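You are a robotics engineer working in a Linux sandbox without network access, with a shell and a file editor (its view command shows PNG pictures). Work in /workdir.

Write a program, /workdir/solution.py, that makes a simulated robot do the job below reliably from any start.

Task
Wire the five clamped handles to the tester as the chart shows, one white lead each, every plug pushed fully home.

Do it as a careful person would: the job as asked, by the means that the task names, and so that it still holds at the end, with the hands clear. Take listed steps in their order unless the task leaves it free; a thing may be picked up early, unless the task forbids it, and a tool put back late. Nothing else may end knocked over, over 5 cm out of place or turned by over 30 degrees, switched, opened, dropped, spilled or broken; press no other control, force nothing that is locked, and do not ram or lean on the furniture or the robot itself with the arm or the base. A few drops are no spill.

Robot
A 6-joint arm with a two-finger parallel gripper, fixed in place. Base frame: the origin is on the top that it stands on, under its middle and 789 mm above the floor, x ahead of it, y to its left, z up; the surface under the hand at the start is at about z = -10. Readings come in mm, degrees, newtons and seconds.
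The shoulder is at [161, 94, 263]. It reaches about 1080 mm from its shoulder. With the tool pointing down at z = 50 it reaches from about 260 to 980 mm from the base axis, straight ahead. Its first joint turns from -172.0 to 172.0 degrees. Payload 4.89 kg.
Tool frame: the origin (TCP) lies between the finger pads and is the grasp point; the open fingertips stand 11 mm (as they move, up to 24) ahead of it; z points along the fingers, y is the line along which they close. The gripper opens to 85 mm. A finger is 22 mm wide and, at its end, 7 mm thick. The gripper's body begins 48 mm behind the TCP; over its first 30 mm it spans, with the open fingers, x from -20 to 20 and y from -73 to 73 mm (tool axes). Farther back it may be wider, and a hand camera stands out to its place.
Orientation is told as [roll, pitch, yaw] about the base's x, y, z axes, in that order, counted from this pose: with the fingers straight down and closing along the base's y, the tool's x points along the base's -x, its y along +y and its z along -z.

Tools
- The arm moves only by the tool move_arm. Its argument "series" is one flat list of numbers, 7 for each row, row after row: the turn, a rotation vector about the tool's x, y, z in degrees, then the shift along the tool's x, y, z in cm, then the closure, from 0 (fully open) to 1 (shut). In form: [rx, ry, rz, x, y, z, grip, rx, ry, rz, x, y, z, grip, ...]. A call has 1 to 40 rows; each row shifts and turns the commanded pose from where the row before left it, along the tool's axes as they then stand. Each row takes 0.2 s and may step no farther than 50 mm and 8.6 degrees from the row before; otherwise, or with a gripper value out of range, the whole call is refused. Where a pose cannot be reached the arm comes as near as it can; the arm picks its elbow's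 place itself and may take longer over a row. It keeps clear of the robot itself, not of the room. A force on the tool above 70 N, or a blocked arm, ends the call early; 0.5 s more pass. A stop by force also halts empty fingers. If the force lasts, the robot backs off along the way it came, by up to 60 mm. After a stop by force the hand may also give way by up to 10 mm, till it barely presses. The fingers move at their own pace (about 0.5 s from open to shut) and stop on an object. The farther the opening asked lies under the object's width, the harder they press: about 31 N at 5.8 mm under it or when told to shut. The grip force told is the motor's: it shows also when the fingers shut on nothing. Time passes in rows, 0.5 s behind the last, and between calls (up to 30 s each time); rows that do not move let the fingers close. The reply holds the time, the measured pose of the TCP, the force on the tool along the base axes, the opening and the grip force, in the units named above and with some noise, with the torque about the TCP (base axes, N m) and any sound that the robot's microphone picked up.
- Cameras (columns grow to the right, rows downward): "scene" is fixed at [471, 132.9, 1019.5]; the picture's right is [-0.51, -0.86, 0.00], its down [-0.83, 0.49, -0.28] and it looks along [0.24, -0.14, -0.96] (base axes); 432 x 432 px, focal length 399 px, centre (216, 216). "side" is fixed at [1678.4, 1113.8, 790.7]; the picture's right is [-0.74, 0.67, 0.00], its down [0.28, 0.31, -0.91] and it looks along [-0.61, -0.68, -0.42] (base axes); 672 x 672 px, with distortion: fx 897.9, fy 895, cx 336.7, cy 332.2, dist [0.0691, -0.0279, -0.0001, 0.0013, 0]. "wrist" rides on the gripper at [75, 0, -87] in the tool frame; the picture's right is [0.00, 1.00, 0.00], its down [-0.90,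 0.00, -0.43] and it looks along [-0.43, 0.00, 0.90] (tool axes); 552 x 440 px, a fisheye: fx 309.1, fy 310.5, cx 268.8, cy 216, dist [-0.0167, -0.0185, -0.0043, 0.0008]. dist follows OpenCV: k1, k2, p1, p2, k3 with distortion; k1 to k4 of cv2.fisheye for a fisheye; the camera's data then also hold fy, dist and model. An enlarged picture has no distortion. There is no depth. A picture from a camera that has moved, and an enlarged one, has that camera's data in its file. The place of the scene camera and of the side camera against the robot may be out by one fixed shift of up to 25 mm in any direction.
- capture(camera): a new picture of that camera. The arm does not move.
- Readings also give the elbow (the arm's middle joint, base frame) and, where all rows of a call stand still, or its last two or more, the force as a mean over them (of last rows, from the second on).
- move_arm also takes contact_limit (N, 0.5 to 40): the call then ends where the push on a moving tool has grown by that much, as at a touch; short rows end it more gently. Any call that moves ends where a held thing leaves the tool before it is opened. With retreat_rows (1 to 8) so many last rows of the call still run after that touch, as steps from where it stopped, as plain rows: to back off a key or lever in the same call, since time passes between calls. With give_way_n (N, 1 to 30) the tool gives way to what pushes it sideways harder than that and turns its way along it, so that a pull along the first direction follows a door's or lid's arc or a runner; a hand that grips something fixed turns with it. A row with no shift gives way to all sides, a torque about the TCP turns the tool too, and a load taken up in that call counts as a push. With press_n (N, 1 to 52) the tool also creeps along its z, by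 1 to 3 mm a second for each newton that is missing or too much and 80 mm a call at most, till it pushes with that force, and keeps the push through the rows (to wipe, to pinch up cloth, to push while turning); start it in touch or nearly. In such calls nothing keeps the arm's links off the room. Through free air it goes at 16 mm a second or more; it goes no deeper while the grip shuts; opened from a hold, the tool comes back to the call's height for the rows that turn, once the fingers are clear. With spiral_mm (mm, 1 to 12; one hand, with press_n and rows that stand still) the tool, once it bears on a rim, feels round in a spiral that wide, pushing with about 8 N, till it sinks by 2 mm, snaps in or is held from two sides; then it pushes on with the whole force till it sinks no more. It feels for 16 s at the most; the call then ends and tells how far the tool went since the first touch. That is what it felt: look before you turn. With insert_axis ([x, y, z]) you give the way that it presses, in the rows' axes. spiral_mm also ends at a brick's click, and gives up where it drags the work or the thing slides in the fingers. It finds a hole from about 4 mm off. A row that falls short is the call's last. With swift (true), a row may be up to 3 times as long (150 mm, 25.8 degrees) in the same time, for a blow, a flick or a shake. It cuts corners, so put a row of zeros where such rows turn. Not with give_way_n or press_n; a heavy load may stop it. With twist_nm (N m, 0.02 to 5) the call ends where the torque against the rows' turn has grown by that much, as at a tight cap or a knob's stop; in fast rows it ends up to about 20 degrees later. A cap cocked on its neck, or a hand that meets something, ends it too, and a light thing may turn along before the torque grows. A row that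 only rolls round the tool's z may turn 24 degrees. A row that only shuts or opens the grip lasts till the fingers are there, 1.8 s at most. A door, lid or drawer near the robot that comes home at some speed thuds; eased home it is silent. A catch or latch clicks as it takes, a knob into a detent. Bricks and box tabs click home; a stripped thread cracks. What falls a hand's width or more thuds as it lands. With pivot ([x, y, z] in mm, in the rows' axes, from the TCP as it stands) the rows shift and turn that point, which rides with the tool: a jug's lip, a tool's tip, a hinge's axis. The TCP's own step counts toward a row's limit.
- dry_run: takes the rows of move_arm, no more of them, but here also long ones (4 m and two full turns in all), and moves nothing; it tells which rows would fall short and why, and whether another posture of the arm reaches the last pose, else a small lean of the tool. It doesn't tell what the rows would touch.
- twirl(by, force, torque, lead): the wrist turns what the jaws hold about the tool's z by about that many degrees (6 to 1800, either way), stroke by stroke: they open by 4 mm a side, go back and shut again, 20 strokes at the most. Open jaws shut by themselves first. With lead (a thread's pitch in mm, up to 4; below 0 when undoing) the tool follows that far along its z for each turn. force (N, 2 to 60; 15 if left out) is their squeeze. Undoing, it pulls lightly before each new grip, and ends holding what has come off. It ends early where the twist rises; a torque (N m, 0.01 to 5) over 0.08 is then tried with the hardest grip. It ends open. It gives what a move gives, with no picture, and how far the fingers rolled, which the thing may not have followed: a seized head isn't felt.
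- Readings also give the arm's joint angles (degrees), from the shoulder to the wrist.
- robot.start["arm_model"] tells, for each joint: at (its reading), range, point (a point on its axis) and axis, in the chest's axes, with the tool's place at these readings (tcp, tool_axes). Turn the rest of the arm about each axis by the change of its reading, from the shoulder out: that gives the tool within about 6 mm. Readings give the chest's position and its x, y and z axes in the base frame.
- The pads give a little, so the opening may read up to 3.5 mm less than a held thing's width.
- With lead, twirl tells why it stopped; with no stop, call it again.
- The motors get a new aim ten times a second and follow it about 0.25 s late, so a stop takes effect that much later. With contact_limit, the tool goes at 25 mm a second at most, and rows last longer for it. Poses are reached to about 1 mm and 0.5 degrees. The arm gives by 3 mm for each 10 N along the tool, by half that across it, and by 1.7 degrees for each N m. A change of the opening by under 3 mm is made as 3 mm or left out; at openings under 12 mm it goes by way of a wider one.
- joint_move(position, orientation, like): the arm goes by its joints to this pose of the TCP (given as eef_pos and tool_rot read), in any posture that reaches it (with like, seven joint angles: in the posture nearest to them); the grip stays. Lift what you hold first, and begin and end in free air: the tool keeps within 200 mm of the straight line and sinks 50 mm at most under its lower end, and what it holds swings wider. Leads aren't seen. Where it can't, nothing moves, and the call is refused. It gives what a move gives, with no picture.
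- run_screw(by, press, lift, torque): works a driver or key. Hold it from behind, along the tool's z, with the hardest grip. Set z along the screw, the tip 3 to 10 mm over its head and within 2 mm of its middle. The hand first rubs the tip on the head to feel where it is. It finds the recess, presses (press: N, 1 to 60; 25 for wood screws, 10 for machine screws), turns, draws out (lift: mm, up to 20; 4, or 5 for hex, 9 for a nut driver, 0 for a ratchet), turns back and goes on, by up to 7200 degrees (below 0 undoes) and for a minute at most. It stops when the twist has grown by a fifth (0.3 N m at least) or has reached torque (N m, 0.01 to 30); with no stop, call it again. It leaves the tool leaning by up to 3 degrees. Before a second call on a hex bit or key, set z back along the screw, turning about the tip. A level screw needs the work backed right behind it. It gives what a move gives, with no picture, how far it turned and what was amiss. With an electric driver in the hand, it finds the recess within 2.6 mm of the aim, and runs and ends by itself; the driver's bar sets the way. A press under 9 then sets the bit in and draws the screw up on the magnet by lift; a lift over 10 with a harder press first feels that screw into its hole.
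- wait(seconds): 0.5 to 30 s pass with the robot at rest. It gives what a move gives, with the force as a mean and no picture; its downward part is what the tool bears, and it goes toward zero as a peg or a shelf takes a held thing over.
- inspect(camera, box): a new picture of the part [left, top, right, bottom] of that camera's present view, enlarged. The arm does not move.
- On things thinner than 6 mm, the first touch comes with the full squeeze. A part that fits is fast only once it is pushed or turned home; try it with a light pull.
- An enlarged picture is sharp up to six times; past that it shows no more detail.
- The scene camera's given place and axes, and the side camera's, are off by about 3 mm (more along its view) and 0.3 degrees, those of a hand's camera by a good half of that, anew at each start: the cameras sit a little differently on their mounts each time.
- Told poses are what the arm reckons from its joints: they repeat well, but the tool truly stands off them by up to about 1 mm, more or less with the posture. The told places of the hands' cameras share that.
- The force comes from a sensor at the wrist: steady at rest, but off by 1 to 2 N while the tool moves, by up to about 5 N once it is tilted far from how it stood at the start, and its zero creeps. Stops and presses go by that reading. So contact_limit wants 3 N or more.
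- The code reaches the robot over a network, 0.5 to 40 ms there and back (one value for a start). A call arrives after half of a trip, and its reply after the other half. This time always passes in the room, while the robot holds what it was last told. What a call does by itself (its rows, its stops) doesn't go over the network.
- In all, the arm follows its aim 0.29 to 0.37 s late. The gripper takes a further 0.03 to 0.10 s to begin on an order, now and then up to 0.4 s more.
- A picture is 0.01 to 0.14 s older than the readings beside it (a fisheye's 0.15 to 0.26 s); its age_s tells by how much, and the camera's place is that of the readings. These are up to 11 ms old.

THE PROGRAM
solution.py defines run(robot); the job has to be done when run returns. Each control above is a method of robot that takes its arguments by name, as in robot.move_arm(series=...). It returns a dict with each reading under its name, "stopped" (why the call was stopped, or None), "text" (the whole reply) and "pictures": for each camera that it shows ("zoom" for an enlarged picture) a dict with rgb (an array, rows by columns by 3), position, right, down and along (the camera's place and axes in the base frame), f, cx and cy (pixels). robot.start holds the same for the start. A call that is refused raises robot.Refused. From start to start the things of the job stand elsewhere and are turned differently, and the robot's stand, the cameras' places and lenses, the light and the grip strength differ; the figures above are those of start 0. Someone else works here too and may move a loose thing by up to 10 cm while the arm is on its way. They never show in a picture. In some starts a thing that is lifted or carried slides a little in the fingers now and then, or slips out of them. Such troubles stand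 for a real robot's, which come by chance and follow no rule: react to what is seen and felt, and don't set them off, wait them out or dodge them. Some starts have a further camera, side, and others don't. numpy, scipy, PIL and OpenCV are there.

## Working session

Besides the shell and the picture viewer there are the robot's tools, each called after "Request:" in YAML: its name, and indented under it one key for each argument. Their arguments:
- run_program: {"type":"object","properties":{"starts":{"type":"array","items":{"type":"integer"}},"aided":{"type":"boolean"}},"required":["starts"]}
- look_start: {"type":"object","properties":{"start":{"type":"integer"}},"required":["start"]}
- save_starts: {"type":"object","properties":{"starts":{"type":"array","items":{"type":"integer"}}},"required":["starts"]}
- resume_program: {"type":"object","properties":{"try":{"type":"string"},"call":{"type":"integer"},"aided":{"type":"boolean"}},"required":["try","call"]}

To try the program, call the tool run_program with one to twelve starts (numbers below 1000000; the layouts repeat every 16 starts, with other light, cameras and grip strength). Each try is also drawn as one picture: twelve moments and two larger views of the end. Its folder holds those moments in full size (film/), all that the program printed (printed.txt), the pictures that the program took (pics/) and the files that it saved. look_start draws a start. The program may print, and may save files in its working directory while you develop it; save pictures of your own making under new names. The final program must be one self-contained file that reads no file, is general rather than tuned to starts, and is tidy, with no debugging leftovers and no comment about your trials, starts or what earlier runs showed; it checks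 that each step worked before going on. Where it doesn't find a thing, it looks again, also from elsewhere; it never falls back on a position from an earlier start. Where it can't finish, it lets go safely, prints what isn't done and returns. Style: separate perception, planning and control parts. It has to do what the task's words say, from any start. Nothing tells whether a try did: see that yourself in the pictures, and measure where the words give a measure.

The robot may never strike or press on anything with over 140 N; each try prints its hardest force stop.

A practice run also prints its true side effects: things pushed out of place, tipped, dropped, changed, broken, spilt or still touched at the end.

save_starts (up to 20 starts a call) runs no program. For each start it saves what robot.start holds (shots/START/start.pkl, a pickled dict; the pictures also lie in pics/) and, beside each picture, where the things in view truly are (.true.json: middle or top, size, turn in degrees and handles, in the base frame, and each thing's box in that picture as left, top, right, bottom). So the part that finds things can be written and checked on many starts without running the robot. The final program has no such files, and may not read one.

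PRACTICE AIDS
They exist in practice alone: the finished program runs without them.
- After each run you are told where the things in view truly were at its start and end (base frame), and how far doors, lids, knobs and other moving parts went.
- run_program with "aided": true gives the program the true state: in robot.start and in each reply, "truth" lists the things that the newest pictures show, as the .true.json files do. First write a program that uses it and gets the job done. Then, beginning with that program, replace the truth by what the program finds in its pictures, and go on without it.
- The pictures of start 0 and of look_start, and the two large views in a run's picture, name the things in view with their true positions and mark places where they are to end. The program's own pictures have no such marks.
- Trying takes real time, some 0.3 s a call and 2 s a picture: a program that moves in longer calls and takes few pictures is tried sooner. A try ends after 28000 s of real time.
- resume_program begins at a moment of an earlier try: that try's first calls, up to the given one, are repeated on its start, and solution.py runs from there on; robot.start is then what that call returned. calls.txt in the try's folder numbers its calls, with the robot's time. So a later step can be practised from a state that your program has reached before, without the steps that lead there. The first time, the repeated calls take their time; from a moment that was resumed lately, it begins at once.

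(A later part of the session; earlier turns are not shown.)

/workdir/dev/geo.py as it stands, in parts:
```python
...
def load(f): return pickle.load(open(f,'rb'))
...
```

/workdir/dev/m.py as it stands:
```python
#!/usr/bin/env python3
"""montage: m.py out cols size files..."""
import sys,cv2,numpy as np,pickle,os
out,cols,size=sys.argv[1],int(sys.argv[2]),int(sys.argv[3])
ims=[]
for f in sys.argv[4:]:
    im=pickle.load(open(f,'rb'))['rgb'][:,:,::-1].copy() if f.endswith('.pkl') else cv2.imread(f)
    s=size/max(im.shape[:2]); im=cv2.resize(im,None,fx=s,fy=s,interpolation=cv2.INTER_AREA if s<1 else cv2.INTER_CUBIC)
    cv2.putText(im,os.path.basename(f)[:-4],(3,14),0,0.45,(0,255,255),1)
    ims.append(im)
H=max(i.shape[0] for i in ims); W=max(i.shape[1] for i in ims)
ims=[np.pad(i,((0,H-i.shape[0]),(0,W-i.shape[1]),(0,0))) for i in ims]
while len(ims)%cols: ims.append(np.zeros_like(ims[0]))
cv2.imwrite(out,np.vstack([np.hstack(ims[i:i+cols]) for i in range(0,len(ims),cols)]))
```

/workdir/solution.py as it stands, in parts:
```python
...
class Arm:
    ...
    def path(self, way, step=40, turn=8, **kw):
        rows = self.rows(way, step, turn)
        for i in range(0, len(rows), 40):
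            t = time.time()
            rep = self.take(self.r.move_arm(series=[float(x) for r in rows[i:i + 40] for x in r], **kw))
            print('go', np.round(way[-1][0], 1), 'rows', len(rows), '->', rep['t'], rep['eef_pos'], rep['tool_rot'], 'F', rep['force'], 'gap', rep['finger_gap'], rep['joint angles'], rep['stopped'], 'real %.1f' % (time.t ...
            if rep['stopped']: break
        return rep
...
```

View /workdir/v/a.png

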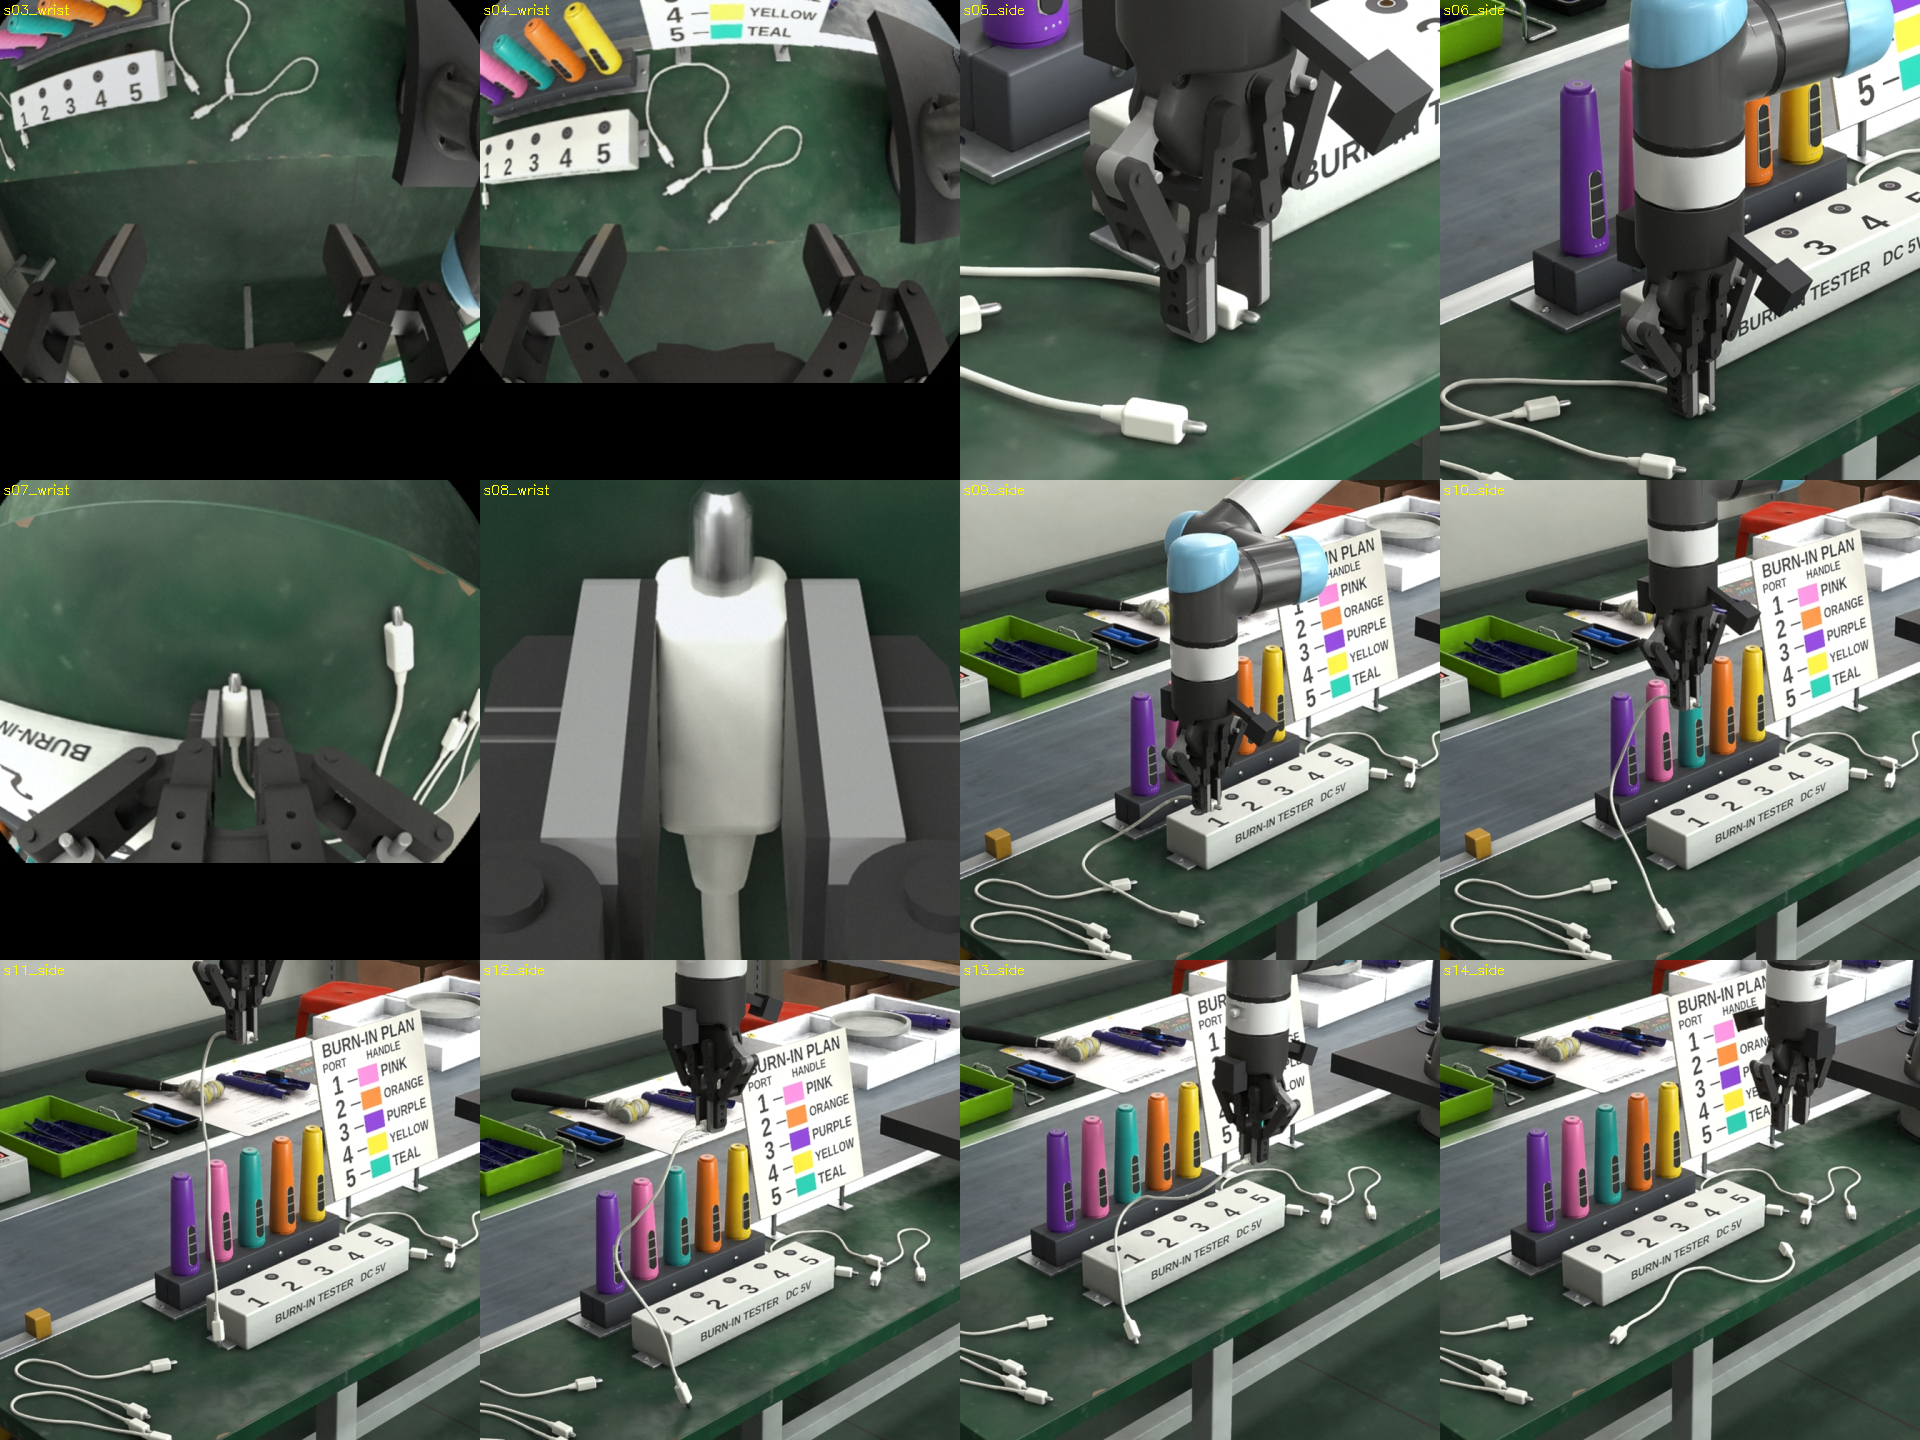

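```bash
cd /workdir
cat > dev/p0_head.py <<'EOF'
"""Wire five clamped handles to the burn-in tester as the chart shows.

Lengths are in mm and angles in degrees; places are in the robot's base frame unless
they are called bench coordinates (see Bench).
"""
import itertools
from dataclasses import dataclass

import cv2
import numpy as np
from scipy import ndimage
from scipy.optimize import least_squares, linear_sum_assignment
from scipy.spatial.transform import Rotation

# ======================================================================================
# Geometry
# ======================================================================================

UP = np.array([0.0, 0.0, 1.0])
TOOL_DOWN = np.diag([-1.0, 1.0, -1.0])


def unit(v):
    v = np.asarray(v, float)
    return v / np.maximum(np.linalg.norm(v, axis=-1, keepdims=True), 1e-12)


def norm(v):
    return np.linalg.norm(v, axis=-1)


def level(v):
    """The horizontal part of a vector."""
    return np.asarray(v, float) * [1.0, 1.0, 0.0]


def turn(axis, degrees):
    return Rotation.from_rotvec(unit(axis) * np.radians(degrees)).as_matrix()


def angle_between(a, b):
    return float(np.degrees(np.arccos(np.clip(unit(a) @ unit(b), -1, 1))))


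def axes_from(z, x):
    """Right-handed axes with this z, and with x as near to the given one as can be."""
    z = unit(z)
    x = unit(np.asarray(x, float) - z * np.dot(x, z))
    return np.column_stack([x, np.cross(z, x), z])


@dataclass
class Pose:
    """A place p with axes R (as columns)."""
    p: np.ndarray
    R: np.ndarray

    def world(self, points):
        return np.asarray(points, float) @ self.R.T + self.p

    def local(self, points):
        return (np.asarray(points, float) - self.p) @ self.R

    def shifted(self, by):
        return Pose(self.p + by, self.R)

    def carrying(self, other):
        return Pose(self.world(other.p), self.R @ other.R)

    def inverse(self):
        return Pose(-self.p @ self.R, self.R.T)

    def turn_to(self, other):
        """The rotation vector (degrees, own axes) that leads to the other pose's axes."""
        return Rotation.from_matrix(self.R.T @ other.R).as_rotvec(degrees=True)


def pose_with(point, at, R):
    """The pose with axes R whose own point lies at a given place."""
    return Pose(np.asarray(at, float) - R @ point, R)


def between(a, b, step, degrees, pivot=(0.0, 0.0, 0.0)):
    """Even steps from pose a (left out) to pose b; the pivot goes in a straight line."""
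    start, end, rotation = a.world(pivot), b.world(pivot), a.turn_to(b)
    count = max(1, int(np.ceil(max(norm(end - start) / step, norm(rotation) / degrees))))
    shares = np.arange(1, count + 1) / count
    turns = Rotation.from_rotvec(np.outer(shares, rotation), degrees=True).as_matrix()
    return [pose_with(pivot, start + s * (end - start), a.R @ t) for s, t in zip(shares, turns)]


EOF
cat > dev/p1_view.py <<'EOF'
# ======================================================================================
# Perception
# ======================================================================================

class View:
    """A picture together with the camera that took it."""

    def __init__(self, picture, correction=None):
        self.rgb = np.ascontiguousarray(picture["rgb"], dtype=np.uint8)
        axes = np.column_stack([picture["right"], picture["down"], picture["along"]])
        self.told = Pose(np.array(picture["position"], float),
                         Rotation.from_matrix(axes).as_matrix())
        self.pose = self.told.carrying(correction) if correction else self.told
        self.focal = np.array([picture["f"], picture.get("fy", picture["f"])], float)
        self.centre = np.array([picture["cx"], picture["cy"]], float) - 0.5
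        self.fisheye = picture["dist"] if picture.get("model") == "fisheye" else None
        self.size = np.array(self.rgb.shape[1::-1])

    def pixels_of(self, local):
        """Pixels of points given in the camera's axes."""
        if self.fisheye is None:
            scale = 1 / np.maximum(local[..., 2], 1e-3)
        else:
            radius = np.maximum(norm(local[..., :2]), 1e-9)
            theta = np.minimum(np.arctan2(radius, local[..., 2]), 1.4)
            bend = sum(k * theta ** (2 * i + 2) for i, k in enumerate(self.fisheye))
            scale = theta * (1 + bend) / radius
        return self.centre + self.focal * local[..., :2] * scale[..., None]

    def project(self, points):
        return self.pixels_of(self.pose.local(points))

    def shows(self, points, margin=0):
        pixels = self.project(points)
        return np.all((pixels >= margin) & (pixels <= self.size - 1 - margin), axis=-1)

    def rays(self, pixels):
        """Directions through pixels of a picture without distortion."""
        flat = (np.asarray(pixels, float) - self.centre) / self.focal
        return unit(np.concatenate([flat, np.ones_like(flat[..., :1])], -1) @ self.pose.R.T)

    def at_height(self, pixels, z):
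        rays = self.rays(pixels)
        return self.pose.p + rays * (z - self.pose.p[2]) / np.minimum(rays[..., 2:], -1e-3)

    def colours(self, points):
        """The picture's colours at a two-dimensional array of points."""
        pixels = np.clip(self.project(points), -9, 9999).astype(np.float32)
        return cv2.remap(self.rgb, pixels[..., 0], pixels[..., 1], cv2.INTER_LINEAR)


def triangulate(views, pixels):
    """The point nearest to the rays through one pixel of each view."""
    across = [np.eye(3) - np.outer(ray, ray)
              for ray in (view.rays(pixel) for view, pixel in zip(views, pixels))]
    return np.linalg.solve(sum(across), sum(a @ view.pose.p for a, view in zip(across, views)))


def saturation(rgb):
    rgb = np.asarray(rgb, float)
    return 1 - rgb.min(-1) / np.maximum(rgb.max(-1), 1)


# ---- sockets -------------------------------------------------------------------------

@dataclass
class Spot:
    """A dark, level, round spot; place and radius are those at 100 mm under the camera."""
    pixel: np.ndarray
    place: np.ndarray
    radius: float
    surround: np.ndarray


def round_spots(view):
    """All dark spots that are circles when seen from straight above."""
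    height = view.pose.p[2] - 100
    gain = 2
    value = cv2.resize(cv2.GaussianBlur(view.rgb.max(2), (0, 0), 0.6), None, fx=gain, fy=gain,
                       interpolation=cv2.INTER_CUBIC)
    groups = []
    for threshold in range(50, 240, 12):
        outlines, family = cv2.findContours((value < threshold).astype(np.uint8),
                                            cv2.RETR_CCOMP, cv2.CHAIN_APPROX_NONE)
        for i, outline in enumerate(outlines):
            if family[0, i, 3] >= 0 or not 18 <= len(outline) <= 1500:
                continue
            pixels = (outline[:, 0] + 0.5) / gain - 0.5
            if view.rays(pixels[0])[2] > -0.25:
                continue
            rim = view.at_height(pixels, height)[:, :2]
            mean = rim.mean(0)
            fit = np.linalg.lstsq(np.column_stack([2 * (rim - mean), np.ones(len(rim))]),
                                  norm(rim - mean) ** 2, rcond=None)[0]
            centre = mean + fit[:2]
            radii = norm(rim - centre)
            if radii.std() > 0.075 * radii.mean():
                continue
            circle = np.append(centre, radii.mean())
            group = next((g for g in groups if norm(g[-1][:2] - centre) < 0.4 * circle[2]
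                          and circle[2] < 1.4 * g[-1][2]), None)
            if group is None:
                groups.append([circle])
            else:
                group.append(circle)
    spots = []
    angles = np.linspace(0, 2 * np.pi, 24, endpoint=False)
    ring = np.column_stack([np.cos(angles), np.sin(angles), 0 * angles])
    for group in groups:
        if len(group) >= 2:
            x, y, radius = np.median(group, axis=0)
            place = np.array([x, y, height])
            surround = np.median(view.colours((place + 1.75 * radius * ring)[None])[0], axis=0)
            spots.append(Spot(view.project(place), place, radius, surround))
    return spots


def row_of_five(spots, pitch_in_radii):
    """The straightest evenly spaced row of five like spots, or None."""
    best, best_error = None, 0.12
    places = np.array([s.place for s in spots])
    radii = np.array([s.radius for s in spots])
    for a, b in itertools.combinations(spots, 2):
        pitch, radius = norm(a.place - b.place) / 4, (a.radius + b.radius) / 2
        if not pitch_in_radii[0] < pitch / radius < pitch_in_radii[1]:
            continue
        misses = norm(np.linspace(a.place, b.place, 5)[:, None] - places) / pitch
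        misses[:, np.abs(np.log(radii / radius)) > 0.3] = 1
        error = misses.min(1).max()
        if error < best_error:
            best, best_error = [spots[i] for i in misses.argmin(1)], error
    return best


def socket_rows(view):
    """The tester's row of ports and the row of the handles' sockets; None where unseen."""
    spots = round_spots(view)
    on_white = [s for s in spots if saturation(s.surround) < 0.22 and s.surround.min() > 110]
    on_colour = [s for s in spots if saturation(s.surround) > 0.12 and s.surround.max() > 90]
    return row_of_five(on_white, (5, 11)), row_of_five(on_colour, (12, 26))


EOF
cat > dev/build.sh <<'EOF'
#!/bin/bash
cd /workdir; cat dev/p[0-9]*.py > dev/lib.py; cat dev/lib.py "$@" > solution.py; python3 -m py_compile solution.py
EOF
chmod +x dev/build.sh; dev/build.sh
cat > /tmp/a.py <<'EOF'
import sys,pickle,time; sys.path.insert(0,'/workdir/dev')
from lib import *
np.set_printoptions(precision=1,suppress=True,linewidth=200)
for i in range(16):
    v=View(pickle.load(open(f'shots/{i}/start.pkl','rb'))['pictures']['scene'])
    t=time.time(); a,b=socket_rows(v)
    if a:
        P=v.at_height([s.pixel for s in a],40); print(i,P[2],norm(P[0]-P[4])/4,norm(a[0].place-a[1].place)/a[0].radius, b is not None, time.time()-t, v.at_height(v.centre,0))
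    else: print(i,None,v.at_height(v.centre,0))
vs=[View(pickle.load(open(f'runs/003_start0/s0{i}_wrist.pkl','rb'))) for i in range(3)]
rows=[socket_rows(v) for v in vs]
print([[r is not None for r in x] for x in rows])
for k in range(2):
    ok=[(v,sorted(r[k],key=lambda s:-s.place[0])) for v,r in zip(vs,rows) if r[k]]
    if len(ok)<2: continue
    for j in range(5):
        X=triangulate([v for v,r in ok],[r[j].pixel for v,r in ok]); print(X,[ (v.project(X)-r[j].pixel) for v,r in ok], ok[0][1][j].radius*(ok[0][0].pose.p[2]-X[2])/100, ok[0][1][j].surround)
EOF
python3 /tmp/a.py; dev/m.py v/a.png 3 400 runs/003_start0/s0{0,1,2}*.pkl
```

```text
0 [666.8   0.3  40. ] 60.02876550171272 7.059075820558063 False 0.10593152046203613 [726.  -17.1   0. ]
1 None [ 446.6 -515.7    0. ]
2 [687.6  -2.   40. ] 60.04202420181412 6.984892737097239 False 0.08511209487915039 [702.    3.4   0. ]
3 [ 456.  -461.7   40. ] 60.26085593805236 7.098317231264603 False 0.0886993408203125 [ 475.7 -501.3    0. ]
4 [678.1 -53.8  40. ] 60.848399376322696 7.792343223942292 False 0.049989938735961914 [644.6  71.1   0. ]
5 [672.4 -72.6  40. ] 60.23948572950345 7.16307448251427 False 0.07096457481384277 [725.2 -89.6   0. ]
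6 [ 436.3 -485.4   40. ] 60.06594521702025 6.9349722543165955 False 0.09299492835998535 [ 463.8 -482.1    0. ]
7 [666.1  40.8  40. ] 59.950559156795826 7.003241437727716 False 0.10453462600708008 [683.4  88.6   0. ]
8 [ 397.7 -517.6   40. ] 59.91296019347357 7.0273635717756155 False 0.07615256309509277 [ 475.4 -491.6    0. ]
9 [681.6  58.5  40. ] 60.49354750525994 7.092943596986627 False 0.07679414749145508 [693.6 101.    0. ]
10 [658.3 -80.8  40. ] 60.57092207605158 7.0786385459184435 False 0.08762383460998535 [671.6 -65.5   0. ]
11 [ 471.  -435.1   40. ] 60.28172956233574 7.342201095307162 False 0.061957597732543945 [ 533.3 -353.4    0. ]
12 [ 450.4 -464.8   40. ] 59.84139888974305 7.21740446746668 False 0.06617403030395508 [ 521.6 -362.1    0. ]
13 [ 635.8 -140.3   40. ] 60.552471874760805 7.498716333012862 False 0.05273294448852539 [654.9  14.8   0. ]
14 [ 403.6 -499.7   40. ] 59.81913264019017 7.51693565913358 False 0.058327674865722656 [ 479.7 -438.     0. ]
15 [ 643.9 -115.5   40. ] 60.428377662433036 7.284360543886968 False 0.07022523880004883 [652.9 -73.    0. ]
[[True, True], [True, False], [True, True]]
[787.4  -8.5  33.4] [array([ 0.6, -0.4]), array([-0.6, -0.3]), array([-0.8,  0.2])] 9.065872529255552 [210. 212. 205.]
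[726.2 -12.4  33.5] [array([ 0.6, -0.5]), array([-0.7, -0.3]), array([-0.8,  0.2])] 9.137969301856346 [212. 214. 207.]
[665.  -16.3  33.4] [array([ 0.6, -0.6]), array([-0.7, -0.3]), array([-0.9,  0.3])] 9.133267187100374 [215. 217. 210.]
[603.7 -20.2  33. ] [array([ 0.5, -0.9]), array([-0.8, -0.4]), array([-1. ,  0.3])] 9.292523391457081 [218. 219. 212.]
[542.3 -24.1  32.7] [array([ 0.5, -1.4]), array([-0.8, -0.3]), array([-1.2,  0.2])] 9.322648988937653 [222. 223. 215.]
[ 793.8 -113.3  167.7] [array([-0.1, -0.2]), array([-0.3,  0.1])] 2.710460694326804 [109.  73. 143.]
[ 732.6 -117.2  167.5] [array([-0.1, -0.3]), array([-0.4,  0.2])] 3.0726139528767864 [213. 119. 164.]
[ 671.4 -121.1  167.4] [array([-0.3, -0.6]), array([-0.6,  0.3])] 2.942812164097957 [ 56. 149. 142.]
[ 610.1 -125.   167.2] [array([-0.6, -1. ]), array([-0.9,  0.4])] 3.1603554692574285 [213. 112.  43.]
[ 548.8 -129.   167.1] [array([-1. , -1.9]), array([-1.3,  0.5])] 3.2928084401324735 [211. 182.  29.]
```

View /workdir/v/a.png

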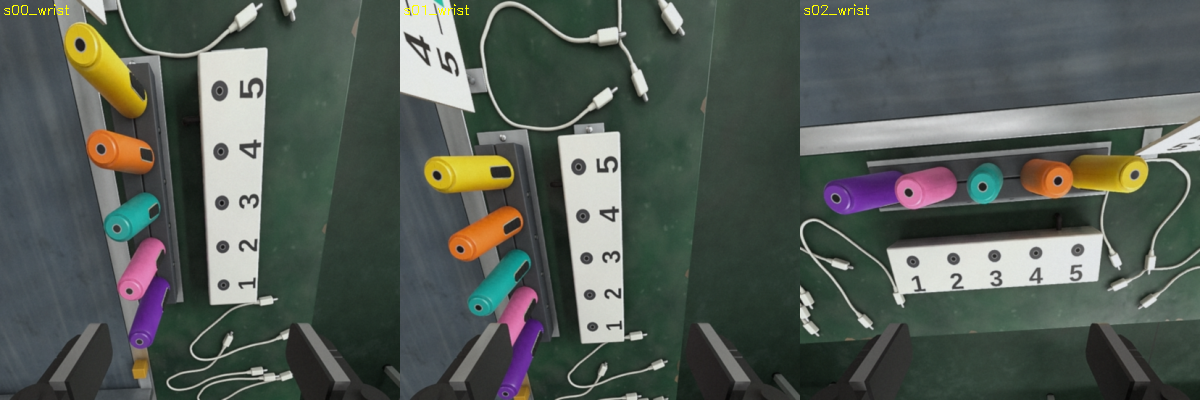

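```bash
cd /workdir; cat > dev/p4_kin.py <<'EOF'
# ======================================================================================
# Planning
# ======================================================================================

class Kinematics:
    """The arm's geometry, for the elbow-up posture that it starts in."""

    def __init__(self, reading):
        model = reading["arm_model"]
        point, axis = np.array(model["point"]), np.array(model["axis"])
        self.root = point[0] + reading["chest position"]
        self.sides = (point - point[0]) @ axis[1]
        flat = point - np.outer(self.sides, axis[1])
        self.upper, self.fore = norm(flat[3] - flat[1]), norm(flat[4] - flat[3])
        self.neck = abs((point[6] - point[5]) @ axis[5])
        self.hand = abs((model["tcp"] - point[5]) @ axis[6])
        self.limits = np.delete(np.array(model["range"]), 2, axis=0)

    def solve(self, pose):
        """Joint angles and named points of the arm at a tool pose; None if out of reach."""
        x_tool, z_tool = pose.R[:, 0], pose.R[:, 2]
        wrist = pose.p - self.hand * z_tool
        offset = wrist - self.root
        distance, side = np.hypot(*offset[:2]), self.sides[6]
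        if distance < side + 40:
            return None
        swing = np.arctan2(offset[1], offset[0]) - np.arcsin(side / distance)
        out = np.array([np.cos(swing), np.sin(swing), 0.0])
        left = np.array([-out[1], out[0], 0.0])
        pitch = np.arctan2(-z_tool @ out, -z_tool[2])
        neck = out * np.cos(pitch) - UP * np.sin(pitch)
        corner = wrist - self.neck * neck
        far, high = (corner - self.root) @ out, corner[2] - self.root[2]
        cosine = (far ** 2 + high ** 2 - self.upper ** 2 - self.fore ** 2) / (
            2 * self.upper * self.fore)
        if abs(cosine) >= 1:
            return None
        bend = np.arccos(cosine)
        lift = np.arctan2(far, high) - np.arctan2(self.fore * np.sin(bend),
                                                  self.upper + self.fore * cosine)
        roll = np.arctan2(pose.R[:, 1] @ neck, -x_tool @ neck)
        joints = np.degrees([swing, lift, bend, lift + bend - pitch - np.pi / 2 + np.pi / 2,
                             np.arccos(np.clip(z_tool @ left, -1, 1)), roll])
        elbow = self.root + self.upper * (out * np.sin(lift) + UP * np.cos(lift))
        return joints, dict(left=left, neck=neck, elbow=elbow, corner=corner, wrist=wrist,
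                            fore_end=corner - side * left)


EOF
sed -i 's| - np.pi / 2 + np.pi / 2||' dev/p4_kin.py
cat > dev/p6_ctl.py <<'EOF'
# ======================================================================================
# Control
# ======================================================================================

FULL_OPENING = 85.0


class Setback(Exception):
    """A step did not work as planned."""


class Arm:
    """Moves the tool and keeps track of the commanded pose, from which all rows count."""

    def __init__(self, robot):
        self.robot = robot
        self.note(robot.start)
        self.aim = self.pose
        self.closure = float(np.clip(1 - self.gap / FULL_OPENING, 0, 1))

    def note(self, reply):
        tilt = Rotation.from_euler("xyz", reply["tool_rot"], degrees=True).as_matrix()
        self.pose = Pose(np.array(reply["eef_pos"], float), tilt @ TOOL_DOWN)
        self.force = np.array(reply["force"], float)
        self.gap = reply["finger_gap"]
        self.reply = reply

    def follow(self, poses, still=0, **options):
        """Goes through the poses, one row each; returns why it stopped, or None."""
        poses = list(poses)
        poses += [poses[-1] if poses else self.aim] * still
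        for first in range(0, len(poses), 40):
            series, last = [], self.aim
            for pose in poses[first:first + 40]:
                series += [*last.turn_to(pose), *(last.local(pose.p) / 10), self.closure]
                last = pose
            self.note(self.robot.move_arm(series=np.round(series, 5).tolist(), **options))
            self.aim = self.pose if self.reply["stopped"] or "press_n" in options else last
            if self.reply["stopped"]:
                return self.reply["stopped"]
        return None

    def straight(self, goal, step=40.0, degrees=8.0, **options):
        return self.follow(between(self.aim, goal, step, degrees), **options)

    def set_jaws(self, opening):
        self.closure = 1 - opening / FULL_OPENING
        self.follow([], still=1)


EOF
cat > dev/dbg.py <<'EOF'
import pickle, time
np.set_printoptions(precision=2, suppress=True, linewidth=200)
class Spy:
    def __init__(s, r, verbose=True): s.r = r; s.start = r.start; s.Refused = r.Refused; s.n = 0; s.last = r.start; s.verbose = verbose; s.t0 = time.time(); s.tag = ''; s.truth = r.start.get('truth'); pickle.dump(r.start, open('start.pkl', 'wb'))
    def __getattr__(s, name):
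        f = getattr(s.r, name)
        def g(**kw):
            t = time.time(); rep = f(**kw); s.n += 1
            if rep.get('truth') is not None: s.truth = rep['truth']
            if name in ('inspect', 'capture'):
                pic = dict(list(rep['pictures'].values())[0]); pic['rgb'] = np.array(pic['rgb']); pic['truth'] = rep.get('truth'); pic['kw'] = kw
                pic['reading'] = {k: s.last.get(k) for k in ('eef_pos', 'tool_rot', 'finger_gap', 'joint angles', 't')}
                pickle.dump(pic, open('s%03d_%s%s.pkl' % (s.n, kw['camera'], s.tag), 'wb'))
            elif 'eef_pos' in rep:
                s.last = rep
                extra = [l for l in rep['text'].split('\n') if l.split(':')[0] not in ('t', 'eef_pos', 'tool_rot', 'force', 'moment', 'finger_gap', 'grip_force', 'joint angles', 'elbow', 'chest position', 'chest axes', "joints allow a turn about the tool's z of")]
                if s.verbose or extra: print('  #%d t%.1f r%.0f n%d' % (s.n, rep['t'], time.time() - s.t0, len(kw.get('series', [])) // 7), {k: v for k, v in kw.items() if k not in ('series', 'insert_axis')} or '', rep['eef_pos'], rep['tool_rot'], 'F', rep['force'], 'M', rep['moment'], 'g', rep['finger_gap'], extra or '')
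            return rep
        return g
    def plugs(s): return [(t['centre'], t['yaw'], t.get('tilt', 0)) for t in s.truth or [] if t['name'] == 'white plug']
    def side(s, P, half, cam='side'):
        if not hasattr(s, 'cams') or not isinstance(s.cams, dict): s.cams = {}
        if cam not in s.cams: s.cams[cam] = View(s.start['pictures'].get(cam) or s.r.capture(camera=cam)['pictures'][cam])
        v = s.cams[cam]; u, w = np.clip(v.project(P), half, v.size - half)
        return s.inspect(camera=cam, box=[int(u - half), int(w - half), int(u + half), int(w + half)])
Spy.cams = None
EOF
cat > dev/e3.py <<'EOF'
CAM = Pose(np.array([75., 0, -87]), np.column_stack([[0, 1, 0], [-0.9031, 0, -0.4294], [-0.4294, 0, 0.9031]]))
def looking(eye, target, down):
    z = unit(target - eye); R = axes_from(z, np.cross(down, z))
    return Pose(eye, R).carrying(CAM.inverse())
def run(robot):
    robot = Spy(robot); a = Arm(robot); kin = Kinematics(robot.start)
    a.straight(Pose(np.array([*a.aim.p[:2], 400.]), a.aim.R))
    v = View(robot.start['pictures']['scene']); row = socket_rows(v)[0]
    if row is None:
        a.straight(Pose(np.array([400, 100, 400.]), a.aim.R))
        v = View(robot.capture(camera='scene')['pictures']['scene']); row = socket_rows(v)[0]
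    P = v.at_height([s.pixel for s in row], 40)
    u = unit(P[0] - P[4]); u *= np.sign(u @ P[2])
    B = Pose(level(P[2]), axes_from(UP, u)); pickle.dump((B.p, B.R), open('B.pkl', 'wb'))
    def look(eye, tgt, down, box, tag):
        g = looking(B.world(eye), B.world(tgt), B.R @ down); g.R = Rotation.from_matrix(g.R).as_matrix()
        a.straight(g, still=2); robot.tag = tag
        print('err', a.pose.p - g.p, g.turn_to(a.pose), kin.solve(a.pose)[0], a.reply['joint angles'])
        robot.inspect(camera='wrist', box=box)
    box = [125, 10, 415, 300]
    look([-50, -50, 480], [60, -50, 0], [1, 0, 0], box, '_rig')
    look([0, 130, 420], [0, 0, 60], [0, 1, 0], box, '_rig')
    look([200, 30, 400], [330, 30, 0], [1, 0, 0], [125, 50, 415, 340], '_far')
    look([130, -50, 450], [-60, -50, 0], [-1, 0.5, 0], box, '_rig')
    look([0, -200, 480], [0, 40, 0], [0, 1, 0], box, '_rig')
    look([-330, 30, 460], [-330, 100, 0], [0, 1, 0], box, '_near')
    look([-280, 150, 300], [-280, -150, 0], [0, 1, 0], box, '_chart')
    look([-100, 200, 300], [-200, -150, 0], [0, 1, 0], [75, 0, 465, 300], '_chart')
    g = Pose(B.world([0, 90, 200]), B.R @ TOOL_DOWN); a.closure = 1 - 26 / 85
    a.straight(g); a.straight(g.shifted(-UP * 160))
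    a.straight(g.shifted(-UP * 195), step=3, contact_limit=4)
    a.follow([], still=3)
    a.straight(a.aim.shifted(UP * 20))
    for i in range(3): a.follow([], still=1)
    for i in range(4): a.straight(a.aim.shifted([0.3, 0, 0]))
EOF
dev/build.sh dev/dbg.py dev/e3.py
```

```text
(no output)
```

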